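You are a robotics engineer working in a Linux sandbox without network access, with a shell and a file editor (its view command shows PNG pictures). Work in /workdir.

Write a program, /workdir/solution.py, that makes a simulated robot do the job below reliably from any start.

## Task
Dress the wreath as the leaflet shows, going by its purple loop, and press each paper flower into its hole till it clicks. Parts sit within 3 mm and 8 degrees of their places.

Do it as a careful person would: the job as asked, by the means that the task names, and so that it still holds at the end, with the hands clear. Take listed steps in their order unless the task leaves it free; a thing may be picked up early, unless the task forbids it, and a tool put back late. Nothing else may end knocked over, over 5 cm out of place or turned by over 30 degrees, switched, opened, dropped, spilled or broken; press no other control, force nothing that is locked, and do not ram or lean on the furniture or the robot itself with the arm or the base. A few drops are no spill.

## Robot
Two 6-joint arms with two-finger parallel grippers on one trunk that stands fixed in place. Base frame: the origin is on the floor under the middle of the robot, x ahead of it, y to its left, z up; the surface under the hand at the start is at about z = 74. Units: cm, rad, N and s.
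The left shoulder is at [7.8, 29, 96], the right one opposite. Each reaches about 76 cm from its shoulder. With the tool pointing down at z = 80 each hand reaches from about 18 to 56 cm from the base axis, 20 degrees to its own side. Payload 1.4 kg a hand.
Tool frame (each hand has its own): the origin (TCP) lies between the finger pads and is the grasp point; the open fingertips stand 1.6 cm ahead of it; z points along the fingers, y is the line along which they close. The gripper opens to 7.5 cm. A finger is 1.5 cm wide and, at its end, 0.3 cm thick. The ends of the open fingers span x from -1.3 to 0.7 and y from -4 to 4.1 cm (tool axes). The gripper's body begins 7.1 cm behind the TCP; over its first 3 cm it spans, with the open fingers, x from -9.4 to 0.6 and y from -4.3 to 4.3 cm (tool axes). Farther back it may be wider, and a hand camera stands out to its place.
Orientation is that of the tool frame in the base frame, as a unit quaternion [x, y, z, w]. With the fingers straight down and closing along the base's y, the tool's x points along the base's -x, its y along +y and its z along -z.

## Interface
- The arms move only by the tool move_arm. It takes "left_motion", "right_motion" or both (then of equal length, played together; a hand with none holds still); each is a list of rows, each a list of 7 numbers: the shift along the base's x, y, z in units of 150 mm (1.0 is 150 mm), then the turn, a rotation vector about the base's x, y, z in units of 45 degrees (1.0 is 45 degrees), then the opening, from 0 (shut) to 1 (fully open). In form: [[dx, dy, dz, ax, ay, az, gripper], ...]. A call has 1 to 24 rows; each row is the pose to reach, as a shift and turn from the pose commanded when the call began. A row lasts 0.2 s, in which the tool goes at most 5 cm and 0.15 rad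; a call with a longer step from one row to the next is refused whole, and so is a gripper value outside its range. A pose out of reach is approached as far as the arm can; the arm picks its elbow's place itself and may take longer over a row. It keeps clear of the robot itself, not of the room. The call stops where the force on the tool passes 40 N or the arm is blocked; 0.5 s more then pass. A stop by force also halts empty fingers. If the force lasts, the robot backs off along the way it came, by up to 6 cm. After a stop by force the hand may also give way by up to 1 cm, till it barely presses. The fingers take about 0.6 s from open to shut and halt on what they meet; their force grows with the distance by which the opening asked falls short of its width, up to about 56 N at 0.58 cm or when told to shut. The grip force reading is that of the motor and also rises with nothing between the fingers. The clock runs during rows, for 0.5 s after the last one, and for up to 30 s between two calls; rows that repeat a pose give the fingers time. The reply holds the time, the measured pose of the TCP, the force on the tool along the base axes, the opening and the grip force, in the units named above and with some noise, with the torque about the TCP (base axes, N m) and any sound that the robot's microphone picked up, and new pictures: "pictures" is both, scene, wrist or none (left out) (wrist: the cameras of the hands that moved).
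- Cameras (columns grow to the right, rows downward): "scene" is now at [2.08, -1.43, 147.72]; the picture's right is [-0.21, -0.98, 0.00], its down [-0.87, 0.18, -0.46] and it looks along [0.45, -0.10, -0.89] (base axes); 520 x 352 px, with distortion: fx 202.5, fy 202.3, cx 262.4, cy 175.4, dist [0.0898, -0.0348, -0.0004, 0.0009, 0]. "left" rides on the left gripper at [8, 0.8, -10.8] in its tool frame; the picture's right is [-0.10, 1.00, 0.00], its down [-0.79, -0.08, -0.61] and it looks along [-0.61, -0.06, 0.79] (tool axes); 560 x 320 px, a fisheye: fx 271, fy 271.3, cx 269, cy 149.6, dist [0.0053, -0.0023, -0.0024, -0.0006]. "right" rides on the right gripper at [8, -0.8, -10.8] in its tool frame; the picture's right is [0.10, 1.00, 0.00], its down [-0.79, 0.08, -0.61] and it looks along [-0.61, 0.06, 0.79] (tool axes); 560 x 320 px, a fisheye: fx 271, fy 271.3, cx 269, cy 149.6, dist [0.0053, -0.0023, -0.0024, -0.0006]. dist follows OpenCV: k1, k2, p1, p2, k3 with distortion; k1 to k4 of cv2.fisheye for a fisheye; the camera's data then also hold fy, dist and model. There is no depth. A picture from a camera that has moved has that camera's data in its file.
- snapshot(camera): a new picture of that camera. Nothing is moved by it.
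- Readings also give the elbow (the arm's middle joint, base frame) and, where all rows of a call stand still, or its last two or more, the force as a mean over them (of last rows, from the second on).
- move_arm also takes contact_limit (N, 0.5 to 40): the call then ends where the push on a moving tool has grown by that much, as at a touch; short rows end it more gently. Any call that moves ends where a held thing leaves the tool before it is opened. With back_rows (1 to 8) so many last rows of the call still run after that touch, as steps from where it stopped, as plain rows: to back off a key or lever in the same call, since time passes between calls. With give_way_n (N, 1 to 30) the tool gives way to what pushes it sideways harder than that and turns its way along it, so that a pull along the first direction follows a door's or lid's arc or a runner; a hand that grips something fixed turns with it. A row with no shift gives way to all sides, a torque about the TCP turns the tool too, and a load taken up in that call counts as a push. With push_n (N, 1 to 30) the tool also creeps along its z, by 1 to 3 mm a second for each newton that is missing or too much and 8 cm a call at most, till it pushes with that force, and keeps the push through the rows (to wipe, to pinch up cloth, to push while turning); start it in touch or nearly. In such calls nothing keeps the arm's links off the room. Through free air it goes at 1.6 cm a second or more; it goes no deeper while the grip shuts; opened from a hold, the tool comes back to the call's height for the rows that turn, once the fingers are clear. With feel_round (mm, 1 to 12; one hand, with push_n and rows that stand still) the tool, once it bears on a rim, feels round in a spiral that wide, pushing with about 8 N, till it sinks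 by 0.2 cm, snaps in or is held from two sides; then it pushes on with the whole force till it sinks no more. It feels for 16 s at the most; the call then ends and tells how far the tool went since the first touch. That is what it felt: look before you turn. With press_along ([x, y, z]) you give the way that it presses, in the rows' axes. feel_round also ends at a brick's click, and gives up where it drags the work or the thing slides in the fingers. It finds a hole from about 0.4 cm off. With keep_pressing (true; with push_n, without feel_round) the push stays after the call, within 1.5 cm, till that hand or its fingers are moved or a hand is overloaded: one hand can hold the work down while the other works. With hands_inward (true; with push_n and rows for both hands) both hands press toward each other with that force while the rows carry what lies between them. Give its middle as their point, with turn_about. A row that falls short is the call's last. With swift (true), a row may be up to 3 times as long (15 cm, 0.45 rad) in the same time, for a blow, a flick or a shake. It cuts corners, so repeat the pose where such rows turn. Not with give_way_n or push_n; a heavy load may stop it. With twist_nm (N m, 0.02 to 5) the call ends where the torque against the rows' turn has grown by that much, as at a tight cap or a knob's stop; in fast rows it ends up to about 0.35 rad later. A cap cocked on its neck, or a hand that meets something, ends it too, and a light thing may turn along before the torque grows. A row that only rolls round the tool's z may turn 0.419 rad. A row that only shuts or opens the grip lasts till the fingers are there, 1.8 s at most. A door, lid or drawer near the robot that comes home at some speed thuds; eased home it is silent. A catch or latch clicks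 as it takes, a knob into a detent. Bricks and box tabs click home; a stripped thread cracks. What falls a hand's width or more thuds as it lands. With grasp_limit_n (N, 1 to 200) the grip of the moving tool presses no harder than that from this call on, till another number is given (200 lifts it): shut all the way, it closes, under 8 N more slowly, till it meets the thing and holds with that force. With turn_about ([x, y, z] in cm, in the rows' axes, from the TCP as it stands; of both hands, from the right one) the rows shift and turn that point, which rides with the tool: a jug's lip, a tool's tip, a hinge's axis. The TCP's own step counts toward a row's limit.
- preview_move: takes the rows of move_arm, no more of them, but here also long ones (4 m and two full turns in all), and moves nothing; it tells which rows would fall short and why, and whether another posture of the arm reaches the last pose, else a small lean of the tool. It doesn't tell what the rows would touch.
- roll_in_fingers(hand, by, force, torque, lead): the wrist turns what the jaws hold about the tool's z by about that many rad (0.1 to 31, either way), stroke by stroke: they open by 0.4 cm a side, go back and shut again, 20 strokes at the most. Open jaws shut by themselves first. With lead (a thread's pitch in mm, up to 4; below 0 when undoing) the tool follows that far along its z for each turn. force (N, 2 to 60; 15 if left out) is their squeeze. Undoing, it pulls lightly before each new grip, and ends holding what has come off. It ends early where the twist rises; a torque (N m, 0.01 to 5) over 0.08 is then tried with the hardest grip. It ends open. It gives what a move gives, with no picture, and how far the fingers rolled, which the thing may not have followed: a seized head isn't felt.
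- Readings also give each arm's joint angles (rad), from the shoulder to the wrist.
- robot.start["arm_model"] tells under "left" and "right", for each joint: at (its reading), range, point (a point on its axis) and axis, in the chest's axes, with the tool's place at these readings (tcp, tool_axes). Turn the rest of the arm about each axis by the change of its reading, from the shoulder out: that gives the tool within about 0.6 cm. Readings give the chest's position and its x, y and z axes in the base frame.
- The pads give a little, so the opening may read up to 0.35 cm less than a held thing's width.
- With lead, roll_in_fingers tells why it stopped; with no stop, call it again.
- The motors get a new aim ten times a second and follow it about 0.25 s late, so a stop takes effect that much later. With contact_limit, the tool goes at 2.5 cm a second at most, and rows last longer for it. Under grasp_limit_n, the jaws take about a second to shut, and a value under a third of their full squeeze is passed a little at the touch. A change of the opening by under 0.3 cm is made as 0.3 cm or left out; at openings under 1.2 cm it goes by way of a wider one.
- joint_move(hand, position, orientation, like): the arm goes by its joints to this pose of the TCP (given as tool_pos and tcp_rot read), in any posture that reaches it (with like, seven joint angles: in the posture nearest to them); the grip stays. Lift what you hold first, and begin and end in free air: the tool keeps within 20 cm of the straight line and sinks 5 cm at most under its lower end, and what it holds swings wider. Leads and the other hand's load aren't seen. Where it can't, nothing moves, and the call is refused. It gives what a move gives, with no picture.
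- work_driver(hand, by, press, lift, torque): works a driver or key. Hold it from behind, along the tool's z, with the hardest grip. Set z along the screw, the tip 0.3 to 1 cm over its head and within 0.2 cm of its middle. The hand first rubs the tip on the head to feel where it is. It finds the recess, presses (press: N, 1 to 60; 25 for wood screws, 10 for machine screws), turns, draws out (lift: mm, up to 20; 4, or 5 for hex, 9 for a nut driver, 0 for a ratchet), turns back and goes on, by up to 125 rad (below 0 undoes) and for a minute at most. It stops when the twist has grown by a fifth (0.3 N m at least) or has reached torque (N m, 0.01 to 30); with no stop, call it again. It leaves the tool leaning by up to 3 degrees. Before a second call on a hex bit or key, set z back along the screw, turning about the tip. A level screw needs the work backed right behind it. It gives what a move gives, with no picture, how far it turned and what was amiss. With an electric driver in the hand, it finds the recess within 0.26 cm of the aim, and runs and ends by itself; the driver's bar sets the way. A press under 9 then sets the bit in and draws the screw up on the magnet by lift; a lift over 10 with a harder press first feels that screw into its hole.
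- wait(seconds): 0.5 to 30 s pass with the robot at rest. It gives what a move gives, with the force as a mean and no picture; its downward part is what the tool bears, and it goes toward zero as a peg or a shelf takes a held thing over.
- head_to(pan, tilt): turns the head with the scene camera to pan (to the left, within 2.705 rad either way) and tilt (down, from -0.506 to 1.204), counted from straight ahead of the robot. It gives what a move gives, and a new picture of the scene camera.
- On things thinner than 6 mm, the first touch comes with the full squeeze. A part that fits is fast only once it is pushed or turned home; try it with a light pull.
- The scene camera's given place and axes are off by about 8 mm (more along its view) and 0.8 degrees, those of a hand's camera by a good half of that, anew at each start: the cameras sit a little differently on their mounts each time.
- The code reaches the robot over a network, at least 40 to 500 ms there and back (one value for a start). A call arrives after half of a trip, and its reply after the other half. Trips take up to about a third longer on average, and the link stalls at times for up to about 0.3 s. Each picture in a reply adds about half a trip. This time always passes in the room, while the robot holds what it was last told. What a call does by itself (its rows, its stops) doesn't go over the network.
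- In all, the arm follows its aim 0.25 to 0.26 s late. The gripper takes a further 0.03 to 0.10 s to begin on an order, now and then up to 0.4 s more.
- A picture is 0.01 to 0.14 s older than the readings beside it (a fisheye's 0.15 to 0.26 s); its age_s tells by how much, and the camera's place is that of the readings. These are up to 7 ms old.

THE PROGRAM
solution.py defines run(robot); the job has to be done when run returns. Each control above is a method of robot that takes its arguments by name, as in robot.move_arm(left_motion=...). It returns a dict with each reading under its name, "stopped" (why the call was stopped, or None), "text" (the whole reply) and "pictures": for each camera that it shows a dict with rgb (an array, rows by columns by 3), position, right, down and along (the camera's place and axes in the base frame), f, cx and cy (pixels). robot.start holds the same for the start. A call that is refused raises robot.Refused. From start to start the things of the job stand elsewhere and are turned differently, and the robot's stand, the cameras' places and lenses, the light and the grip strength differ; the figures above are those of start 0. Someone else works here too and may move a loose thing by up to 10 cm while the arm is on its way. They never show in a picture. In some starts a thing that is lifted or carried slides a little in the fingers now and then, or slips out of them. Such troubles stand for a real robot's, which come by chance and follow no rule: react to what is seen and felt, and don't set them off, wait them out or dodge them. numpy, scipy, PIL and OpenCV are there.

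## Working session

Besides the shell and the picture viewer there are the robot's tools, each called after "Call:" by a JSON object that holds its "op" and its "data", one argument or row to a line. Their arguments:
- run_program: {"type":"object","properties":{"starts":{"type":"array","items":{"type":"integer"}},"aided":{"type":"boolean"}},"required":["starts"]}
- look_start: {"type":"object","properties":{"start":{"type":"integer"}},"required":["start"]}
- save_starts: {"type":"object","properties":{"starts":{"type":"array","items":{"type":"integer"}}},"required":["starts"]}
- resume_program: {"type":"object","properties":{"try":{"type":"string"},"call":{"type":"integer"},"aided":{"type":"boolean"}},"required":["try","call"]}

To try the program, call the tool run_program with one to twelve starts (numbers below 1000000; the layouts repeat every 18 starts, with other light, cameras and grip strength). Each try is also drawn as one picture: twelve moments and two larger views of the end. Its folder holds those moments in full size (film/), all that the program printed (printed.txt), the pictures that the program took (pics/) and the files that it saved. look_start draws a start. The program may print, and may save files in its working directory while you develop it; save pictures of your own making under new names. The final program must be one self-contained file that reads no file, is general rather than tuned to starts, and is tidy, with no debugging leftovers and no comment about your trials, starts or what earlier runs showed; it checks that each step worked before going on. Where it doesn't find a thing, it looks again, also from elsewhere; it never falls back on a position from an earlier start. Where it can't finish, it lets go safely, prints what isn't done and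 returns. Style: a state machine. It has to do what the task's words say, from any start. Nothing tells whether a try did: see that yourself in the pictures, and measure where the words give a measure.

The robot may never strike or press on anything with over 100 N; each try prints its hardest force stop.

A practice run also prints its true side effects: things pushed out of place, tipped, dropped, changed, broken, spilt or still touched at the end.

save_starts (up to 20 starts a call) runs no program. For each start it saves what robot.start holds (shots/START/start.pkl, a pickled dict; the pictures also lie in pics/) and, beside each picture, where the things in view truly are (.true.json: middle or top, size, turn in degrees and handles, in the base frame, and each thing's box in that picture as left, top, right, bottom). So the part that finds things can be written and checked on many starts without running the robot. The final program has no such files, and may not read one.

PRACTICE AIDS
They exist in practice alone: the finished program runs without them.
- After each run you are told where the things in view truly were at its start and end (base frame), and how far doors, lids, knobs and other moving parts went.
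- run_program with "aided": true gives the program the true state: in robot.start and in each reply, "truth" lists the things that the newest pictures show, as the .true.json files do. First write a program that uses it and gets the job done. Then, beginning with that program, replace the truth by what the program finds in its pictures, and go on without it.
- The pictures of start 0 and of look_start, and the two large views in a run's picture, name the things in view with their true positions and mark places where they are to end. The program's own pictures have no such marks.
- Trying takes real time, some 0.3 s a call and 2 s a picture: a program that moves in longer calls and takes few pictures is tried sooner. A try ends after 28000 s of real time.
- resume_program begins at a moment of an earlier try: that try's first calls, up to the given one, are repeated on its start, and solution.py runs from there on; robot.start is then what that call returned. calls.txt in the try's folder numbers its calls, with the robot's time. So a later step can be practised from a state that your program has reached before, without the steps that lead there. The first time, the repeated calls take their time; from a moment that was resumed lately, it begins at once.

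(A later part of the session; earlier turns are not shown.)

```bash
cd /workdir; ls runs | tail -20; for s in 13 31 49 85 103 16933; do echo "== $s"; grep -E 'TAKE|grasp|lastlook|descend|hold|!!|STATE|state' runs/030_start$s/notes.txt | cut -c1-200 | head -60; done
```

```text
028_start20013
028_start221794
028_start42214
028_start6791
028_start73807
028_start948
029_start103
029_start121
029_start13
029_start139
029_start16933
029_start31
029_start49
029_start85
030_start103
030_start13
030_start16933
030_start31
030_start49
030_start85
== 13
69:    grasp left cost 14.74 head/lean/side [-11, -36, -8] [ 6.11 -0.33  0.7  -0.22] slant -45 skew 55 gap 0.06 42
69:    grasp right cost 15.5 head/lean/side [-10, -35, -6] [ 6.02 -0.31  0.62 -0.15] slant -43 skew 56 gap 0.04 42
69: TAKE clock 128.7 left red [17.6 -9.  76. ] t63 az85 tries 0.25 hole 14 cpu 29
72:    grasp left cost 15.06 head/lean/side [-10, -36, -12] [ 5.21  0.18  0.65 -0.13] slant -45 skew 51 gap 0.19 42
75:    descend failed [1.25 0.1  1.61] [8.5, -5.1, 10.1]
86:    grasp left cost 16.99 head/lean/side [-9, -35, -25] [ 5.16 -0.03  0.93 -0.22] slant -41 skew 38 gap 0.17 42
86:    grasp right cost 15.69 head/lean/side [-10, -36, -6] [ 5.65 -0.2   0.67 -0.08] slant -45 skew 56 gap 0.08 42
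86: TAKE clock 173.2 left red [17.5 -9.  76.1] t63 az86 tries 1.5 hole 14 cpu 45
89:    grasp left cost 17.31 head/lean/side [-8, -36, -25] [ 5.19  0.17  0.96 -0.03] slant -37 skew 38 gap 0.19 42
92:    descend failed [ 1.6  -0.32  1.93] [5.8, -0.3, 12.0]
103:    grasp left cost 17.81 head/lean/side [-8, -40, -7] [ 6.45  0.12  0.6  -0.35] slant -42 skew 56 gap -0.09 42
103:    grasp right cost 15.76 head/lean/side [-10, -35, -7] [ 6.22 -0.11  0.8  -0.08] slant -39 skew 56 gap -0.0 42
103: TAKE clock 217.4 left red [17.5 -9.1 76. ] t63 az83 tries 2.75 hole 14 cpu 61
106:    grasp left cost 17.34 head/lean/side [-9, -38, -5] [ 4.95  0.2   0.52 -0.29] slant -44 skew 58 gap 0.11 42
109:    lastlook True kin [ 0.05 -0.18  0.02] seen [-0.01  0.01  0.01] waist [-0.11  0.04  0.56] clear 1.0 elbow 0.73
113:    hold waist [-0.11  0.    0.56] slant -41 skew 58 tip [-1.36 -3.06  1.98] -> waist [0.01 0.01 0.75] slant -45 skew 49 tip [-1.66 -2.72  2.4 ] o 3.5 tilt 57 [ 19.5 -10.8  81.9] truth rose  [20.0
123:    grasp left cost 6.75 head/lean/side [-181, -8, 6] [ 6.69 -0.    0.62  0.06] slant -71 skew 2 gap 0.72 19
123:    grasp right cost 0.64 head/lean/side [-2, -31, 1] [ 6.74  0.05  0.5  -0.17] slant 32 skew 2 gap 1.0 19
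129:    grasp left cost 7.77 head/lean/side [-182, -12, 6] [ 6.86 -0.17  0.72 -0.28] slant -76 skew 15 gap 0.44 19
129:    grasp right cost 0.96 head/lean/side [-15, -31, 0] [ 6.54  0.14  0.56 -0.28] slant 32 skew -1 gap 0.67 1
129: TAKE clock 296.2 right red [ 30.2 -21.3  77.9] t63 az-16 tries 3.25 hole 14 cpu 93
132:    grasp right cost 0.84 head/lean/side [-17, -31, 0] [ 7.21 -0.02  0.54 -0.25] slant 32 skew 1 gap 0.7 19
135:    lastlook True kin [ 0.11  0.26 -0.01] seen [0.06 0.02 0.01] waist [0.02 0.26 0.54] clear 1.0 elbow 1.52
139:    hold waist [0.02 0.   0.54] slant 32 skew 1 tip [ 1.93 -0.04  3.59] -> waist [-0.06  0.    0.52] slant 32 skew 0 tip [ 1.86 -0.01  3.56] o 3.61 tilt 63 [ 30.7 -21.7  84.3] truth rose  [31.0, -
142:    hold waist [-0.06  0.    0.52] slant 32 skew 0 tip [ 1.86 -0.01  3.56] -> waist [-0.07  0.    0.53] slant 32 skew 0 tip [1.85 0.   3.58] o 3.61 tilt 0 [49.1  9.5 83.9] truth rose  [48.9, 9.4, 
== 31
68:    grasp left cost 16.77 head/lean/side [-13, -33, -6] [ 7.01  0.    0.36 -0.03] slant -43 skew 56 gap -0.28 43
68:    grasp right cost 19.17 head/lean/side [-11, -36, -7] [ 6.23 -0.38  0.57 -0.18] slant -43 skew 55 gap -0.79 42
68: TAKE clock 151.8 left red [17.6 -9.  76. ] t63 az84 tries 0.25 hole 14 cpu 32
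71:    grasp left cost 16.37 head/lean/side [-13, -33, -7] [ 6.   -0.02  0.4  -0.15] slant -44 skew 55 gap -0.14 43
74:    lastlook True kin [ 0.05 -0.04  1.1 ] seen [ 0.04 -0.04  0.06] waist [-0.06 -0.1   1.57] clear 1.0 elbow 0.8
77:    descend failed [-0.19  0.23  0.09] [5.9, -3.3, 6.1]
88:    grasp left cost 17.31 head/lean/side [-10, -30, -21] [ 5.64  0.14  1.12 -0.05] slant -34 skew 42 gap 0.05 42
88:    grasp right cost 19.32 head/lean/side [-9, -37, -9] [ 5.7   0.09  0.65 -0.17] slant -39 skew 54 gap -0.89 42
88: TAKE clock 212.2 left red [17.6 -9.1 75.9] t63 az83 tries 1.5 hole 14 cpu 48
91:    grasp left cost 17.98 head/lean/side [-11, -32, -22] [ 5.23  0.15  0.95 -0.22] slant -34 skew 41 gap -0.0 42
94:    descend failed [0.91 0.25 1.4 ] [0.7, 5.5, 11.7]
105:    grasp left cost 20.81 head/lean/side [-10, -36, -3] [ 6.68  0.55  0.21 -0.31] slant -40 skew 60 gap -0.32 43
105:    grasp right cost 19.41 head/lean/side [-9, -37, -4] [ 6.22 -0.35  0.48 -0.25] slant -39 skew 59 gap -0.91 42
105: TAKE clock 261.8 left red [17.5 -9.  75.9] t63 az83 tries 2.75 hole 14 cpu 67
108:    grasp left cost 19.68 head/lean/side [-12, -36, -5] [ 5.52 -0.02  0.47 -0.27] slant -47 skew 57 gap -0.33 42
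111:    descend failed [0.73 0.12 1.4 ] [1.3, 1.6, 9.0]
123:    grasp left cost 21.15 head/lean/side [-11, -30, -20] [ 5.38  0.02  0.88 -0.  ] slant -33 skew 43 gap 0.05 42
123:    grasp right cost 19.26 head/lean/side [-11, -31, -24] [ 5.21  0.17  1.04 -0.01] slant -35 skew 39 gap -0.02 42
123: TAKE clock 320.2 left red [17.6 -9.1 75.9] t63 az82 tries 4.0 hole 14 cpu 87
126:    grasp left cost 22.03 head/lean/side [-13, -32, -17] [ 4.96 -0.11  0.79 -0.09] slant -36 skew 46 gap -0.0 43
129:    descend failed [0.88 0.21 1.17] [3.5, 0.6, 10.9]
140:    grasp left cost 21.19 head/lean/side [-25, -29, -38] [ 4.51  0.11  0.88 -0.36] slant -50 skew 22 gap -0.48 43
140:    grasp right cost 19.1 head/lean/side [-8, -37, -7] [ 5.58 -0.15  0.55 -0.16] slant -46 skew 56 gap -0.86 42
140: TAKE clock 373.4 left red [17.4 -9.  76. ] t63 az87 tries 5.25 hole 14 cpu 102
143:    grasp left cost 20.51 head/lean/side [-25, -26, -40] [ 4.49  0.07  1.08 -0.2 ] slant -45 skew 20 gap -0.13 43
146:    lastlook True kin [-0.18 -0.24  0.68] seen [-0.06  0.12 -0.14] waist [-0.38 -0.04  1.63] clear 1.0 elbow 1.21
149:    lastlook True kin [0.09 0.18 0.48] seen [ 0.02 -0.08  0.02] waist [-0.04  0.17  1.58] clear 0.99 elbow 1.2
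152:    descend failed [0.38 0.13 0.41] [-1.9, 9.8, 7.9]
163:    grasp left cost 22.98 head/lean/side [12, -35, 0] [ 7.   -0.3   0.92  0.16] slant -7 skew 59 gap -0.08 44
163:    grasp right cost 20.03 head/lean/side [-7, -38, -7] [ 6.7  -0.35  0.46  0.01] slant -43 skew 56 gap -0.85 42
171:    grasp left cost 18.35 head/lean/side [7, -34, -1] [ 7.34 -0.1   1.   -0.26] slant -22 skew 61 gap 0.0 44
171:    grasp right cost 17.62 head/lean/side [5, -36, 3] [ 7.09 -0.48  1.05 -0.21] slant -27 skew 65 gap -0.04 42
171: TAKE clock 472.0 right red [17.5 -7.6 75.9] t63 az90 tries 6.75 hole 14 cpu 134
174:    grasp right cost 18.25 head/lean/side [1, -36, 5] [ 7.1  -0.48  0.96 -0.23] slant -35 skew 68 gap -0.36 42
177:    lastlook True kin [-0.46  0.37  0.38] seen [-0.05 -0.01 -0.04] waist [-0.66 -0.12  1.3 ] clear 1.0 elbow 1.71
180:    descend failed [-0.1   0.39  0.59] [4.7, -0.3, 10.1]
== 49
67:    grasp left cost 13.81 head/lean/side [-11, -35, -7] [ 5.73  0.08  0.44 -0.14] slant -42 skew 56 gap 0.21 42
67:    grasp right cost 16.51 head/lean/side [-11, -36, -7] [ 6.12 -0.16  0.61 -0.02] slant -41 skew 56 gap -0.01 42
67: TAKE clock 121.3 left red [17.7 -9.  76.1] t63 az83 tries 0.25 hole 14 cpu 27
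70:    grasp left cost 14.2 head/lean/side [-12, -36, -8] [ 5.72 -0.09  0.48 -0.12] slant -46 skew 54 gap 0.36 42
73:    descend failed [1.12 0.13 1.37] [8.9, -4.8, 10.1]
85:    grasp left cost 15.85 head/lean/side [-9, -34, -19] [ 5.3   0.26  0.62 -0.1 ] slant -37 skew 44 gap 0.12 44
85:    grasp right cost 16.94 head/lean/side [-11, -36, -1] [ 5.69 -0.17  0.87 -0.2 ] slant -45 skew 61 gap -0.14 42
85: TAKE clock 167.9 left red [17.6 -9.  76. ] t63 az84 tries 1.5 hole 14 cpu 44
88:    grasp left cost 16.51 head/lean/side [-9, -36, -22] [ 5.33  0.33  0.85 -0.08] slant -37 skew 41 gap 0.15 44
91:    descend failed [ 1.55 -0.03  1.87] [7.4, 0.0, 12.3]
102:    grasp left cost 19.37 head/lean/side [-17, -36, -12] [ 5.66 -0.45  0.62 -0.14] slant -37 skew 51 gap 0.02 43
102:    grasp right cost 17.79 head/lean/side [-13, -36, -10] [ 5.44 -0.23  0.74 -0.08] slant -32 skew 53 gap 0.12 43
102: TAKE clock 210.6 left red [17.5 -9.1 76. ] t63 az74 tries 2.75 hole 14 cpu 58
105:    grasp left cost 18.41 head/lean/side [-12, -38, -8] [ 6.   -0.26  0.53 -0.24] slant -36 skew 55 gap 0.29 19
108:    descend failed [ 1.   -0.17  1.66] [7.1, -5.2, 11.4]
120:    grasp left cost 18.55 head/lean/side [-27, -27, -36] [ 4.37 -0.05  1.01 -0.38] slant -48 skew 24 gap 0.03 43
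120:    grasp right cost 16.53 head/lean/side [-11, -36, -9] [ 6.01 -0.16  0.6  -0.04] slant -42 skew 53 gap 0.0 42
120: TAKE clock 257.1 left red [17.6 -9.  76. ] t63 az83 tries 4.0 hole 14 cpu 79
123:    grasp left cost 18.43 head/lean/side [-27, -30, -37] [ 4.56  0.08  1.03 -0.13] slant -49 skew 23 gap 0.05 43
126:    lastlook True kin [-0.06 -0.14  0.62] seen [0.06 0.04 0.01] waist [-0.15 -0.02  1.66] clear 1.0 elbow 0.99
129:    lastlook True kin [0.07 0.07 0.5 ] seen [-0.06 -0.03 -0.02] waist [-0.14  0.11  1.51] clear 0.99 elbow 0.98
133:    hold waist [-0.14  0.    1.51] slant -46 skew 25 tip [-2.49 -1.5   3.78] -> waist [-0.04 -0.    1.64] slant -47 skew 27 tip [-2.36 -1.66  3.83] o 3.51 tilt 67 [21.2 -8.1 82.1] truth rose  [21.
141:    grasp left cost 0.66 head/lean/side [82, -31, 1] [ 7.18 -0.17  0.58 -0.34] slant 32 skew 1 gap 0.81 19
141:    grasp right cost 62.65 head/lean/side [89, 59, -26] [ 6.99 -0.07  0.96  0.56] slant 126 skew -17 gap -3.42 49
147:    grasp left cost 0.64 head/lean/side [92, -31, -1] [ 7.3   0.01  0.58 -0.31] slant 32 skew 1 gap 0.74 1
147:    grasp right cost 61.29 head/lean/side [99, 59, -24] [5.88 0.19 0.79 0.6 ] slant 126 skew -15 gap -3.44 49
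147: TAKE clock 338.7 left red [28.5 49.  75.8] t63 az93 tries 4.5 hole 14 cpu 111
150:    grasp left cost 0.65 head/lean/side [95, -31, 1] [ 7.22  0.08  0.56 -0.23] slant 32 skew -1 gap 0.77 19
153:    lastlook True kin [ 0.08 -0.26 -0.08] seen [ 0.06 -0.03  0.  ] waist [-0.01 -0.21  0.49] clear 1.0 elbow 1.43
157:    hold waist [-0.01 -0.    0.49] slant 32 skew -1 tip [1.9  0.07 3.54] -> waist [-0.08  0.    0.51] slant 32 skew -5 tip [1.84 0.3  3.54] o 3.6 tilt 63 [28.5 49.8 82.2] truth rose  [28.6, 50.0, 
160:    hold waist [-0.08  0.    0.51] slant 32 skew -5 tip [1.84 0.3  3.54] -> waist [-0.09  0.    0.58] slant 32 skew -6 tip [1.82 0.37 3.6 ] o 3.6 tilt 1 [49.2  9.1 83.8] truth rose  [49.3, 9.5, 84
== 85
69:    grasp left cost 16.08 head/lean/side [-11, -32, -10] [ 6.11  0.    0.75 -0.07] slant -40 skew 53 gap -0.02 42
69:    grasp right cost 17.9 head/lean/side [-8, -35, -2] [ 7.41 -0.21  0.69 -0.09] slant -40 skew 61 gap -0.67 42
69: TAKE clock 141.8 left red [17.6 -9.  76.1] t63 az85 tries 0.25 hole 14 cpu 25
72:    grasp left cost 15.67 head/lean/side [-12, -34, -10] [ 5.39 -0.12  0.41 -0.06] slant -42 skew 53 gap 0.05 43
75:    descend failed [1.05 0.02 1.26] [3.9, 0.5, 9.8]
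86:    grasp left cost 18.55 head/lean/side [-11, -32, -23] [ 5.84 -0.1   1.16 -0.09] slant -31 skew 40 gap 0.22 42
86:    grasp right cost 18.96 head/lean/side [-11, -36, -11] [ 5.45 -0.39  0.43 -0.08] slant -35 skew 52 gap -0.16 42
86: TAKE clock 189.6 left red [17.3 -9.1 76. ] t63 az79 tries 1.5 hole 14 cpu 39
89:    grasp left cost 18.41 head/lean/side [-11, -33, -24] [ 5.19  0.05  0.97 -0.03] slant -31 skew 39 gap 0.09 43
92:    descend failed [ 1.55 -0.4   1.2 ] [7.0, -1.5, 10.9]
103:    grasp left cost 19.95 head/lean/side [-30, -21, -40] [ 4.35 -0.03  1.22 -0.06] slant -42 skew 20 gap 0.12 1
103:    grasp right cost 18.11 head/lean/side [-9, -35, -5] [ 6.25 -0.17  0.61  0.04] slant -36 skew 58 gap -0.45 42
103: TAKE clock 237.7 left red [17.5 -9.1 76. ] t63 az81 tries 2.75 hole 14 cpu 55
106:    grasp left cost 19.89 head/lean/side [-26, -25, -40] [ 4.62  0.07  1.02 -0.09] slant -39 skew 22 gap -0.02 43
109:    lastlook True kin [ 0.   -0.15  0.89] seen [0.   0.03 0.01] waist [-0.14 -0.05  1.91] clear 1.0 elbow 1.2
111:    !! move_arm  ["left hand out of reach, approached as far as the arm can: row 13 (row 13: the arm would meet the robot's body; short by 0.4 cm and 0.0 rad)"]
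113:    descend failed [0.79 0.35 0.64] [0.4, -1.2, 0.1]
124:    grasp left cost 18.98 head/lean/side [-11, -35, -5] [ 6.3   0.4   0.21 -0.21] slant -47 skew 57 gap -0.3 43
124:    grasp right cost 18.0 head/lean/side [-9, -34, -5] [ 6.67 -0.29  0.39  0.04] slant -43 skew 58 gap -0.48 42
124: TAKE clock 298.4 left red [17.6 -9.1 76.1] t63 az86 tries 4.0 hole 14 cpu 75
127:    grasp left cost 18.23 head/lean/side [-11, -35, -3] [ 5.53 -0.    0.58 -0.26] slant -46 skew 59 gap -0.13 43
130:    lastlook True kin [-0.08 -0.14  1.03] seen [0.02 0.04 0.03] waist [-0.21 -0.1   1.63] clear 1.0 elbow 0.72
133:    lastlook True kin [-0.14  0.   -0.37] seen [ 0.2  -0.05  0.26] waist [-0.09 -0.05  0.46] clear 1.0 elbow 0.74
136:    !! move_arm  ["left hand out of reach, approached as far as the arm can: row 3 (row 3: the arm would meet the robot's body; short by 1.3 cm and 0.0 rad)"]
140:    hold waist [-0.09 -0.    0.46] slant -48 skew 59 tip [-1.45 -3.09  1.71] -> waist [-0.12  0.01  0.55] slant -47 skew 49 tip [-1.86 -2.7   2.16] o 3.48 tilt 57 [18.8 -7.9 87.3] truth rose  [19.
148:    grasp left cost 0.78 head/lean/side [73, -30, -1] [ 6.69 -0.12  0.44 -0.15] slant 33 skew -2 gap 0.67 1
148:    grasp right cost 66.52 head/lean/side [76, 59, -6] [ 6.8  -0.08  0.81  0.46] slant 123 skew -7 gap -3.31 49
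154:    grasp left cost 0.91 head/lean/side [71, -31, 1] [ 6.6  -0.17  0.67 -0.41] slant 32 skew -1 gap 0.78 19
154:    grasp right cost 66.02 head/lean/side [61, 58, 22] [ 6.44 -0.05  0.88  0.24] slant 125 skew 16 gap -3.36 48
154: TAKE clock 391.8 left red [31.  50.4 75.7] t63 az69 tries 4.5 hole 14 cpu 106
157:    grasp left cost 0.74 head/lean/side [70, -31, 0] [ 6.89 -0.03  0.54 -0.3 ] slant 32 skew -1 gap 0.72 1
160:    lastlook True kin [-0.02 -0.22 -0.19] seen [-0.03 -0.04 -0.03] waist [-0.2  -0.29  0.31] clear 1.0 elbow 1.06
164:    hold waist [-0.2  -0.    0.31] slant 32 skew -2 tip [1.7  0.15 3.37] -> waist [-0.15  0.    0.38] slant 32 skew -3 tip [1.76 0.21 3.42] o 3.55 tilt 63 [31.1 50.8 82.2] truth rose  [31.1, 51.0,
167:    hold waist [-0.15  0.    0.38] slant 32 skew -3 tip [1.76 0.21 3.42] -> waist [-0.2  -0.    0.36] slant 32 skew -1 tip [1.72 0.07 3.4 ] o 3.5 tilt 2 [49.1  9.1 83.5] truth rose  [49.1, 9.5, 83
== 103
68:    grasp left cost 14.16 head/lean/side [-11, -34, -7] [ 5.54  0.12  0.45 -0.17] slant -43 skew 56 gap 0.02 42
68:    grasp right cost 16.61 head/lean/side [-11, -35, -6] [ 5.21  0.02  0.47 -0.08] slant -43 skew 56 gap -0.15 42
68: TAKE clock 124.6 left red [17.6 -9.  76.1] t63 az84 tries 0.25 hole 14 cpu 26
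71:    grasp left cost 14.44 head/lean/side [-11, -34, -8] [ 5.87  0.1   0.44 -0.11] slant -44 skew 55 gap 0.11 42
74:    descend failed [0.9  0.03 1.16] [7.5, -5.7, 8.9]
86:    grasp left cost 16.69 head/lean/side [-7, -31, -18] [ 6.05  0.29  0.95 -0.13] slant -33 skew 45 gap 0.04 42
86:    grasp right cost 16.84 head/lean/side [-9, -35, -7] [ 6.07  0.06  0.62 -0.07] slant -41 skew 56 gap -0.28 42
86: TAKE clock 168.2 left red [17.6 -9.1 75.9] t63 az84 tries 1.5 hole 14 cpu 42
89:    grasp left cost 17.08 head/lean/side [-9, -34, -22] [ 5.35  0.21  0.89 -0.2 ] slant -35 skew 41 gap 0.08 42
92:    descend failed [ 0.91 -0.04  1.78] [2.2, 2.8, 12.3]
103:    grasp left cost 18.01 head/lean/side [-13, -38, -13] [ 5.56 -0.08  0.58 -0.21] slant -51 skew 49 gap -0.04 43
103:    grasp right cost 16.95 head/lean/side [-9, -35, -3] [ 6.27  0.08  0.78 -0.16] slant -43 skew 60 gap -0.49 42
103: TAKE clock 210.9 left red [17.6 -9.1 76.1] t63 az86 tries 2.75 hole 14 cpu 57
106:    grasp left cost 17.43 head/lean/side [-13, -37, -8] [ 5.17 -0.02  0.68 -0.27] slant -49 skew 54 gap 0.09 42
109:    descend failed [0.61 0.03 1.27] [1.8, 1.3, 8.5]
121:    grasp left cost 18.64 head/lean/side [-26, -29, -36] [ 4.57  0.12  0.85 -0.27] slant -49 skew 24 gap -0.12 43
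121:    grasp right cost 16.95 head/lean/side [-10, -36, -3] [ 6.05 -0.14  0.71 -0.15] slant -43 skew 60 gap -0.39 42
121: TAKE clock 260.2 left red [17.6 -9.1 76.1] t63 az84 tries 4.0 hole 14 cpu 78
124:    grasp left cost 18.78 head/lean/side [-23, -29, -37] [4.69 0.12 0.96 0.02] slant -46 skew 24 gap 0.04 43
127:    lastlook True kin [ 0.06 -0.1   0.73] seen [-0.03  0.05 -0.04] waist [-0.12  0.06  1.65] clear 1.0 elbow 1.09
130:    lastlook True kin [0.13 0.13 0.56] seen [ 0.01 -0.05  0.02] waist [-0.01  0.2   1.54] clear 0.99 elbow 1.09
133:    descend failed [0.3  0.11 0.43] [5.5, 1.7, 7.4]
144:    grasp left cost 19.68 head/lean/side [14, -46, -2] [ 5.98  0.44  0.79 -0.14] slant -56 skew 61 gap -0.48 44
144:    grasp right cost 21.52 head/lean/side [12, -46, -2] [6.49 0.32 0.6  0.1 ] slant -59 skew 61 gap -0.35 44
144: TAKE clock 323.3 left red [16.4 -9.3 76.1] t63 az109 tries 5.25 hole 14 cpu 97
147:    grasp left cost 20.81 head/lean/side [13, -46, -2] [ 6.14  0.47  0.93 -0.11] slant -57 skew 60 gap -0.57 44
150:    descend failed [2.54 0.02 2.41] [12.0, -0.4, 15.1]
161:    grasp left cost 22.98 head/lean/side [18, -46, -6] [ 6.16  0.6   0.87 -0.09] slant -49 skew 57 gap -0.61 44
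161:    grasp right cost 22.16 head/lean/side [12, -46, -7] [5.53 0.3  1.03 0.01] slant -58 skew 56 gap -0.68 44
161: TAKE clock 365.9 left red [16.3 -9.2 76. ] t63 az109 tries 6.5 hole 14 cpu 111
164:    grasp left cost 25.86 head/lean/side [17, -46, -8] [ 5.45  0.44  1.03 -0.04] slant -50 skew 55 gap -0.62 44
167:    descend failed [2.39 0.36 2.62] [11.9, 3.4, 18.5]
178:    grasp left cost 26.42 head/lean/side [8, -46, -5] [7.35 0.42 0.88 0.02] slant -62 skew 56 gap -0.94 44
178:    grasp right cost 23.67 head/lean/side [10, -46, -6] [5.82 0.55 0.8  0.11] slant -58 skew 56 gap -0.97 44
187:    grasp left cost 22.55 head/lean/side [9, -39, 8] [5.88 0.39 1.07 0.01] slant -54 skew 70 gap -0.35 44
187:    grasp right cost 22.62 head/lean/side [2, -44, -4] [ 6.59  0.6   0.69 -0.02] slant -66 skew 57 gap -1.48 44
187: TAKE clock 436.9 right red [16.7 -7.7 75.8] t63 az105 tries 8.0 hole 14 cpu 135
190:    grasp right cost 23.49 head/lean/side [0, -44, -2] [ 6.82  0.57  0.75 -0.06] slant -71 skew 57 gap -1.42 44
193:    descend failed [ 0.13 -0.19  2.1 ] [7.0, -2.6, 14.7]
194:    !! move_arm  ["right hand out of reach, approached as far as the arm can: row 2 (row 2: the arm would meet the robot's body; short by 1.3 cm and 0.0 rad)"]
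== 16933
69:    grasp left cost 16.96 head/lean/side [-13, -33, -8] [ 6.46 -0.26  0.36 -0.01] slant -32 skew 55 gap -0.11 43
69:    grasp right cost 18.03 head/lean/side [-14, -35, -9] [ 5.62 -0.21  0.67 -0.1 ] slant -36 skew 54 gap -0.42 43
69: TAKE clock 131.0 left red [17.6 -9.1 76. ] t63 az77 tries 0.25 hole 14 cpu 25
72:    grasp left cost 15.96 head/lean/side [-12, -34, -8] [ 5.99 -0.18  0.41 -0.18] slant -40 skew 55 gap -0.01 43
75:    descend failed [0.83 0.1  1.32] [7.3, -6.3, 9.8]
86:    grasp left cost 17.63 head/lean/side [-9, -32, -21] [ 4.78  0.09  0.8  -0.  ] slant -35 skew 42 gap 0.03 42
86:    grasp right cost 18.13 head/lean/side [-9, -36, -7] [ 6.38 -0.34  0.42 -0.07] slant -38 skew 56 gap -0.43 42
86: TAKE clock 177.0 left red [17.4 -9.1 76. ] t63 az83 tries 1.5 hole 14 cpu 40
89:    grasp left cost 17.62 head/lean/side [-11, -34, -25] [ 4.91  0.08  0.98 -0.29] slant -37 skew 38 gap 0.01 42
92:    descend failed [0.94 0.33 1.84] [-0.6, 6.8, 12.3]
103:    grasp left cost 20.48 head/lean/side [-8, -38, -5] [ 6.29  0.34  0.53 -0.24] slant -43 skew 58 gap -0.41 42
103:    grasp right cost 17.55 head/lean/side [-9, -36, -11] [ 5.27  0.09  0.49 -0.15] slant -42 skew 52 gap -0.34 42
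111:    grasp left cost 18.47 head/lean/side [7, -34, -2] [ 7.18 -0.07  0.84 -0.18] slant -14 skew 59 gap -0.02 42
111:    grasp right cost 16.83 head/lean/side [-14, -35, -6] [ 5.7  -0.02  0.65 -0.01] slant -51 skew 55 gap -0.17 42
111: TAKE clock 247.4 right red [17.6 -7.8 75.9] t63 az86 tries 3.0 hole 14 cpu 66
114:    grasp right cost 16.65 head/lean/side [-15, -35, -11] [ 5.56  0.01  0.48 -0.16] slant -50 skew 51 gap -0.05 42
117:    lastlook True kin [-0.03  0.32  0.02] seen [ 0.02  0.15 -0.07] waist [-0.16  0.48  0.43] clear 1.0 elbow 1.75
120:    descend failed [0.66 0.33 0.98] [4.4, -1.7, 11.3]
131:    grasp left cost 19.77 head/lean/side [-26, -25, -40] [4.47 0.06 1.05 0.03] slant -47 skew 19 gap -0.01 43
131:    grasp right cost 19.47 head/lean/side [-6, -38, 3] [ 6.72 -0.14  0.48 -0.26] slant -45 skew 66 gap -0.75 42
131: TAKE clock 307.2 left red [17.4 -9.  76. ] t63 az88 tries 4.25 hole 14 cpu 87
134:    grasp left cost 20.48 head/lean/side [-21, -28, -39] [ 4.56  0.18  1.   -0.21] slant -45 skew 22 gap -0.13 43
137:    lastlook True kin [-0.04  0.01  0.69] seen [-0.01 -0.11  0.01] waist [-0.2   0.08  1.69] clear 1.0 elbow 1.2
140:    lastlook True kin [-0.01  0.09  0.5 ] seen [-0.03  0.02 -0.06] waist [-0.19  0.3   1.43] clear 0.97 elbow 1.21
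143:    !! move_arm stopped in row 5 (left hand): the held thing left the tool; the commanded pose is now the measured one []
```

```bash
cd /workdir; wc -l src/*.py; cat dev/e17.py dev/e18.py; cat src/p9_job.py
```

```text
  217 src/p1_geometry.py
  125 src/p2_camera.py
  197 src/p3_arm.py
   91 src/p4_wreath.py
  144 src/p5_flowers.py
  176 src/p6_survey.py
  230 src/p7_world.py
  261 src/p8_plan.py
  464 src/p9_job.py
 1905 total
def run(robot):
    R = Logged(robot); watch(R); job = Job(R); once = []
    @hook(World, 'note_blooms')
    def _(old, s, v):
        if not once:
            old(s, v); once.append(1); job.order = [14] + [k for k in job.order if k != 14]
            s.flowers = [f for f in s.flowers if f.colour != 'red' or (19.5 < f.waist[0] < 58)]
            for f in s.flowers: f.tries = 50
            s.flowers.append(Flower('red', np.array([17.5, -8.5, 76.8])))
    @hook(World, 'missing')
    def _(old, s): return 0
    drive(R, job, job.prepare, lambda j, n: (n == 'survey' and j.link.state['clock'] > 450) or n == 'approach')
def run(robot):
    R = Logged(robot); watch(R); job, state = resume(R, '029_start16933', 164)
    drive(R, job, state, lambda j, n: n == 'survey' and j.link.state['clock'] > 560)


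# ---------------------------------------------------------------- the job

class Job:
    """A state machine. Each state is a method that returns the next one, or None at the end."""

    HEAD_POSES = ((0, 1.05), (0, 0.8), (0.3, 0.95), (-0.3, 0.95))
    PARKED = np.array([1.25, -0.1, 1.5, 1.5, 0, 0])
    GRIP_FORCE = 20
    MOST_TRIES = 16
    MOST_SWEEPS = 8

    def __init__(self, robot):
        self.link, self.world = Link(robot), World()
        self.arms = list(self.link.arms.values())
        self.scene_shift = np.zeros(3)
        self.sweeps = self.setbacks = 0
        self.flower = self.hold = None
        self.glimpses = []
        self.order = self.outlook = self.grasp = self.hole = self.heading = self.mouth = self.clicks = None

    # Steps that the states share.

    def travel(self, arm, goal, rest=2):
        arm.go(goal, plan_route(self.world, arm, goal, self.hold if arm is self.arm else None), rest)
        arm.resume()
        return np.abs(arm.angles - goal).max() < 0.1

    def park(self, arm):
        goal = self.PARKED * [arm.sense, 1, 1, 1, 1, 1]
        for _ in range(3):
            if np.abs(arm.angles - goal).max() < 0.1 or self.travel(arm, goal, rest=0):
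                return
            self.rise(arm, 6)

    def rise(self, arm, by):
        """Straight up, or else up and toward the middle of the arm's range."""
        p, _ = arm.pose()
        out = (p - arm.chain.base) * [1, 1, 0]
        aside = unit(out) * np.sign(40 - norm(out))
        return any(arm.line(p + by * (UP + share * aside), step=1.5, rest=2) for share in (0, 0.5))

    def scene(self):
        view = View(self.link.call("snapshot", camera="scene")["pictures"]["scene"])
        view.position += self.scene_shift
        return view

    def look_at(self, target, distance, other_ray=None):
        self.arm.grip = 1.0
        self.travel(self.arm, plan_view(self.world, self.arm, target, distance, other_ray))
        return self.arm.look()

    def update_ring(self, view):
        ring = find_ring(view, self.world.ring)
        if ring is not None:
            if abs(wrap(ring[2] - self.world.ring[2])) < 0.12:
                ring[2] = self.world.ring[2]  # the hands' cameras know it better
            self.world.ring = ring

    def calibrate(self, arm):
        """Find the arm's errors from looks at the ring. Gives the ring's pose, or None."""
        views = []
        for angles in plan_calibration(self.world, arm):
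            self.travel(arm, angles, rest=4)
            views.append(arm.look())
        self.park(arm)
        sights = [(view, *found) for view in views if (found := number_eyelets(view, self.world.ring[2]))]
        if len(sights) < 5:
            return None
        ring, misfit = fit_arm(arm, sights, find_fingertips(views))
        return ring if misfit < 1.8 else None

    def holds(self):
        """Whether the fingers have a bloom between them."""
        return self.arm.opening > self.hold.kind.width - 1.5

    def over(self, point):
        """The tool's pose that holds the flower upright with its tip at a point."""
        R = holding(self.hold, self.heading)
        return point - R @ self.hold.tip, R

    def let_go(self):
        self.hold = None
        self.arm.set_grip(self.arm.opening + 1.1, rest=2)
        self.rise(self.arm, 7)
        return self.survey

    # The states.

    def prepare(self):
        """Find the wreath, read the leaflet and calibrate the arms."""
        world = self.world
        for arm in self.arms:
            arm.resume()
            self.park(arm)
        for pan, tilt in self.HEAD_POSES:
            view = View(self.link.call("head_to", pan=pan, tilt=tilt)["pictures"]["scene"])
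            world.ring = find_ring(view)
            world.pattern = None if world.ring is None else read_leaflet(view, world.ring)
            if world.pattern:
                break
        else:
            print("Could not find the wreath and read the leaflet.")
            return None
        self.link.call("head_to", pan=self.HEAD_POSES[0][0], tilt=self.HEAD_POSES[0][1])
        world.note_furnishings(self.scene())
        shifts = []
        for arm in self.arms:
            for _ in range(3):
                ring = self.calibrate(arm)
                self.update_ring(self.scene())
                if ring is not None:
                    shifts.append(ring[:2] - world.ring[:2])
                    world.ring[2] = ring[2]
                    break
            else:
                print(f"Could not calibrate the {arm.side} arm.")
                return None
        shifts = [shift for shift in shifts if norm(shift) < 3.5]
        self.scene_shift[:2] = np.mean(shifts, 0) if shifts else 0
        view = self.scene()
        self.update_ring(view)
        world.note_furnishings(view)
        self.order = plan_order(world, self.arms)
        return self.survey

    def survey(self):
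        """With the arms out of the way, see where everything is and choose the next flower."""
        world = self.world
        self.hold, self.glimpses = None, []
        for arm in self.arms:
            self.park(arm)
        view = self.scene()
        self.update_ring(view)
        world.boards = find_boards(view, world.table > 0, world.boards)
        world.note_blooms(view)
        free = [k for k in self.order if k not in world.seated]
        choices = [(k, flower, arm) for k in free for flower in world.flowers for arm in self.arms
                   if flower.colour == world.pattern[k] and flower.tries < self.MOST_TRIES]
        if world.missing() and self.sweeps < (1 if choices and choices[0][0] == free[0] else 3 if choices else self.MOST_SWEEPS):
            return self.sweep
        if not choices:
            return None

        def delay(choice):
            k, flower, arm = choice
            to_flower, to_hole = norm((np.array([flower.waist, world.holes[k]]) - arm.chain.base)[:, :2])
            return (50 * free.index(k) + 2 * flower.tries ** 2 - 15 * (flower is self.flower)
                    + max(to_flower, 45) + 0.1 * to_flower + 0.5 * max(to_hole, 40))

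        self.hole, self.flower, self.arm = min(choices, key=delay)
        return self.inspect if self.flower.axis is None else self.plan

    def sweep(self):
        """Look for the flowers that the head cannot see, beginning at the table's front edge."""
        world = self.world
        self.sweeps += 1
        for x, y in ((20, 8), (20, 34), (world.ring[0], 0), (world.ring[0], 30), (world.ring[0] + 16, 25)):
            for self.arm in self.arms:
                if world.missing():
                    world.note_blooms(self.look_at(np.array([x, world.ring[1] + self.arm.sense * y, RING_TOP]), 25))
                    self.park(self.arm)
        return self.survey

    def inspect(self):
        """Find the flower's pose from two close looks."""
        world, flower = self.world, self.flower
        flower.tries += 0.25
        self.glimpses = []
        for _ in range(2):
            view = self.look_at(flower.waist, 17, self.glimpses[0].ray if self.glimpses else None)
            if not self.glimpses:
                world.note_blooms(view)
                world.note_boards(view)
            self.glimpses.append(Glimpse(view, flower.colour, flower.waist, doubt=0.2))
            if not self.glimpses[-1].good:
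                break
        if self.locate():
            return self.plan
        world.decoys.append(flower.waist)
        world.flowers = [other for other in world.flowers if other is not flower]
        return self.survey

    def locate(self):
        """Fit the flower to the glimpses, true to the last one. False if they show no such flower."""
        flower = self.flower
        if not all(glimpse.good for glimpse in self.glimpses):
            return False
        waist, axis, slip, likeness = fit_flower(self.glimpses, flower.waist, functools.partial(self.world.oddness, flower.kind))
        if (likeness < 0.7 or norm(slip) > 1.2 or not TABLE_Z < waist[2] < TABLE_Z + 9
                or any(norm(self.world.in_hole(k).waist - waist) < 2.5 for k in self.world.seated)):
            return False
        flower.waist, flower.axis = waist + slip, axis
        self.world.settle(flower, self.glimpses[-1].ray)
        return True

    def plan(self):
        """Choose the arm and the grasp."""
        world, flower = self.world, self.flower
        self.outlook = {arm: insertion_costs(world, arm, self.hole) for arm in self.arms}
        grasps = {arm: plan_grasp(world, arm, flower, self.outlook) for arm in self.arms}
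        arm = min(grasps, key=lambda arm: grasps[arm].cost - 2.5 * (arm is self.arm and bool(self.glimpses)))
        self.grasp = grasps[arm]
        if self.grasp.cost > HOPELESS + 4 * flower.tries:
            flower.tries += 1
            self.flower = None
            return self.survey
        if arm is self.arm and self.glimpses:
            return self.take
        self.park(self.arm)
        self.arm = arm
        return self.inspect if flower.tries < self.MOST_TRIES else self.survey

    def take(self):
        """Look once more from just above the flower, grip it and lift it."""
        world, arm, flower, grasp = self.world, self.arm, self.flower, self.grasp
        arm.grip = min(1.0, grasp.opening / arm.FULL_OPENING)
        arrived = self.travel(arm, arm.solve(grasp.p + grasp.way, grasp.R))
        view, before = arm.look(), flower.waist
        self.glimpses.append(Glimpse(view, flower.colour, before))
        if arrived and self.locate() and norm(flower.waist - before) < 2:
            world.note_boards(view)
            self.grasp = grasp = plan_grasp(world, arm, flower, self.outlook, near=grasp)
            arm.grip = min(1.0, grasp.opening / arm.FULL_OPENING)
            if self.descend() and self.grip():
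                world.flowers.remove(flower)
                self.setbacks = 0
                self.withdraw()
                return self.carry
        arm.failures.append(arm.solve(grasp.p, grasp.R))
        self.hold = flower.axis = None
        flower.tries += 1
        self.withdraw()
        return self.survey

    def descend(self):
        """Bring the open fingers round the flower. Where a look shows them off it, come in anew."""
        arm, flower, grasp = self.arm, self.flower, self.grasp
        aim, wanted = grasp.p, (flower.waist - grasp.p) @ grasp.R
        weights = [1, 2, 1] if flower.axis[2] > 0.95 else 1
        for tolerance in (0.4, 0.5, 0.75):
            if not (arm.line(aim + grasp.way, grasp.R) and arm.line(aim, grasp.R, step=0.7, rest=2)):
                return False
            p, R = arm.pose()
            self.glimpses[3:] = [Glimpse(arm.look(), flower.colour, flower.waist)]
            if p[2] > aim[2] + 0.9 or not self.locate():
                return False
            miss = flower.waist - R @ wanted - p
            if norm(miss @ R * weights) < tolerance:
                return True
            aim = aim + 0.9 * miss
            if norm(aim - grasp.p) > 2:
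                return False
        return False

    def grip(self):
        """Shut the fingers, gently at first. Draw a flower out of its hole, and see that its board stays behind."""
        arm, flower = self.arm, self.flower
        p, R = arm.pose()
        self.hold = Flower(flower.colour, (flower.waist - p) @ R * [1, 0, 1], flower.axis @ R, flower.tries)
        arm.set_grip(0, rest=0, grasp_limit_n=4)
        arm.set_grip(0, rest=2, grasp_limit_n=self.GRIP_FORCE)
        gripped = self.holds()
        if gripped and self.world.planted(flower):
            p, R = arm.pose()
            arm.line(p + 3 * UP, step=0.4, rest=2)
            if self.world.level(flower.waist) == BOARD_TOP and not shows_hole(arm.look(), flower.waist):
                arm.line(p + 0.3 * UP, R, step=0.4, rest=2)
                gripped = False
        if not gripped:
            arm.set_grip(self.grasp.opening)
        return gripped

    def withdraw(self):
        """Leave a flower's place the way the hand came, if it is down there."""
        p, way = self.arm.pose()[0], self.grasp.way
        share = 1 - (p - self.grasp.p)[2] / way[2]
        if share > 0.3 and not self.arm.line(p + share * way + UP, step=1.5, rest=2):
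            self.rise(self.arm, 7)

    def carry(self):
        """See how the flower sits in the fingers, and decide where it goes."""
        if not self.holds():
            return self.let_go()
        self.hold = see_hold(self.arm.look(), self.hold)
        cost, self.heading = plan_insertion(self.world, self.arm, self.hold, self.hole)
        if cost < detour_cost(self.outlook, self.hold.kind, slant_of(self.hold.axis)) + 1.5 and self.setbacks < 3:
            return self.approach
        return self.lay_down

    def approach(self):
        """Bring the flower over its hole, and check that neither it nor the wreath has moved."""
        arm, before = self.arm, self.hold
        goal = arm.solve(*self.over(self.world.holes[self.hole] + HOVER * UP))
        if not self.travel(arm, goal):
            arm.failures.append(goal)
            self.setbacks += 1
            return self.carry
        view = arm.look()
        if not self.holds():
            return self.let_go()
        self.hold = see_hold(view, before)
        if self.world.stray_leaves(self.scene()) > 0.05:
            return self.find_wreath
        if self.hold.axis @ before.axis < np.cos(0.15) or norm(self.hold.waist - before.waist) > 1:
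            self.setbacks += 0.5
            return self.carry
        return self.thread

    def find_wreath(self):
        """The wreath has been moved: stand aside, and let the head find it."""
        arm, world = self.arm, self.world
        self.setbacks += 1
        aside = lifted(world.ring[:2] + [-4, 34 * arm.sense], TABLE_Z + 13)
        self.travel(arm, arm.solve(aside, stance(bearing(aside - arm.chain.base), 0.3)), rest=0)
        self.update_ring(self.scene())
        return self.carry

    def thread(self):
        """Set the peg into its hole. Where it meets the ring beside the hole, that tells the ring's true level."""
        world, arm, planned = self.world, self.arm, self.hold
        self.clicks, self.mouth, doubts = self.link.clicks, world.holes[self.hole], 0
        level = first_level = None
        for _ in range(7):
            swing = arm.jacobian(self.hold.tip)[:, 1]
            if doubts > 2 or not arm.line(*self.over(self.mouth + 1.1 * swing / swing[2]), step=1.3, rest=2):
                break
            view, before = arm.look(), self.hold
            if not self.holds():
                return self.let_go()
            seen = see_peg(view, before)
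            self.hold = seen or see_bloom(view, before)
            expected = view.on_level(view.project(self.mouth), RING_TOP)
            hole, clarity = locate_eyelet(view, expected, self.tip(), arm.pose()[1] @ self.hold.axis, 1.8)
            if clarity < 0.44 or self.hold.axis @ planned.axis < np.cos(0.3) or norm(hole - world.holes[self.hole]) > 2.5:
                break
            if level is None:
                world.note_hole(self.hole, hole)
                level = first_level = ring_level(view) - 0.1
            self.mouth = view.on_level(view.project(hole), level)
            if seen is None or seen.axis @ before.axis < np.cos(0.08):
                doubts += 1
                continue
            self.stroke(self.mouth - 0.1 * UP)
            ahead, aside, hidden = see_contact(arm.look(), seen, self.mouth)
            ray = unit(self.mouth - view.position)
            farther = (ahead + (self.mouth - self.tip())[:2] @ unit(ray[:2])) / norm(ray[:2])
            for depth in (0.6, 1.2):
                if not hidden and -1.1 < ahead < 0.35 and abs(aside) < 0.35:
                    self.sink(depth)
                    ahead, aside, hidden = see_contact(arm.look(), seen, self.mouth)
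            if self.clicked():
                return self.press
            if hidden or (self.tip()[2] < first_level - 0.62 and -1.2 < ahead < 0 and abs(aside) < 0.4):
                self.sink(self.tip()[2] + PEG - level)
                return self.press
            self.dip_to(level + 1.0)
            level -= np.clip(farther, -0.6, 0.6) * ray[2]
        arm.failures.append(arm.solve(*self.over(self.mouth - PEG * UP)))
        return self.reconsider()

    def reconsider(self):
        self.setbacks += 1
        self.hold.tries += 0.25
        self.rise(self.arm, HOVER)
        return self.carry

    def tip(self):
        p, R = self.arm.pose()
        return p + R @ self.hold.tip

    def dip_to(self, z, beyond=0.0, rest=0):
        self.arm.dip((z - self.tip()[2]) / self.arm.jacobian(self.hold.tip)[2, 1] + beyond, rest)

    def sink(self, by):
        self.arm.line(self.arm.pose()[0] - by * UP, step=0.4, rest=2)

    def stroke(self, aim):
        """Aim with the wrist, then come down by the shoulder alone, so that the other joints keep their aim."""
        arm = self.arm
        for _ in range(2):
            change = np.linalg.solve(arm.jacobian(self.hold.tip)[:, [1, 3, 4]], aim - self.tip())
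            arm.land(np.r_[0, 0, 0, change[1:], 0], 0.0025)
        self.dip_to(aim[2], beyond=0.02, rest=3)

    def threaded(self):
        """Whether the held flower stands upright with its peg well inside the hole."""
        self.hold = see_bloom(self.arm.look(), self.hold)
        off = self.tip() - self.mouth
        return self.holds() and norm(off[:2]) < 0.8 and off[2] < -0.3 and (self.arm.pose()[1] @ self.hold.axis)[2] > np.cos(0.25)

    def clicked(self):
        return self.link.clicks > self.clicks

    def press_with(self, point, forces):
        """Press with a point of the tool, harder each time, till the flower clicks."""
        for force in forces:
            if not self.clicked():
                self.arm.press(point, [0.6 * force, 0.85 * force] + [force] * 4 + [0.5 * force, 6])
        self.arm.press(point, [0], rest=1)
        if self.clicked():
            self.world.seated.add(self.hole)
        return self.clicked()

    def press(self):
        """Press the flower home in the grip."""
        if not self.clicked() and not self.threaded():
            return self.reconsider()
        if self.press_with(self.hold.tip, PRESS_FORCES[:1]):
            return self.let_go()
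        return self.push_home if self.threaded() else self.reconsider()

    def push_home(self):
        """Let the threaded flower stand by itself, and press on its top with the fingertips."""
        world, arm, hold = self.world, self.arm, self.hold
        top, (p, R) = self.tip() + hold.kind.height * UP, arm.pose()
        self.hold = None
        arm.set_grip(arm.opening + 1.1, rest=3)
        if arm.line(lifted(p[:2], top[2] + 3.5), R, rest=1):
            arm.set_grip(0.8)
            above = top + 1.5 * UP - R @ PRESSING_POINT
            if arm.line(above, R, step=0.4, rest=1) and arm.line(above - 2 * UP, R, step=0.3, rest=1):
                self.press_with(PRESSING_POINT, PRESS_FORCES)
        if self.hole not in world.seated:
            self.flower = world.in_hole(self.hole)
            self.flower.tries = hold.tries + 1
            world.flowers.append(self.flower)
        self.rise(arm, 6)
        return self.survey

    def lay_down(self):
        """Lay the flower where an arm can take it in a better grip."""
        world, arm, hold = self.world, self.arm, self.hold
        for _ in range(3):
            p, R = plan_lay_down(world, arm, hold, self.outlook)
            if self.travel(arm, arm.solve(p + 6.5 * UP, R), rest=1) and (not self.holds() or arm.line(p, R, step=0.8, rest=2)):
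                break
            arm.failures.append(arm.solve(p, R))
        if self.holds():
            self.flower = Flower(hold.colour, p + R @ hold.waist, R @ hold.axis, hold.tries + 0.25)
            world.settle(self.flower, -UP)
            world.flowers.append(self.flower)
        return self.let_go()

    def finish(self):
        """Leave the hands empty and clear, and say what is not done."""
        if self.hold:
            self.lay_down()
        for arm in self.arms:
            self.park(arm)
        left = [k + 1 for k in range(HOLES) if k not in self.world.seated]
        print(f"Not done: holes {left}, counted clockwise from the loop." if left else "Every flower has clicked into its hole.")


def run(robot):
    job = Job(robot)
    state = job.prepare
    for _ in range(600):
        state = state()
        if state is None:
            break
    job.finish()
```

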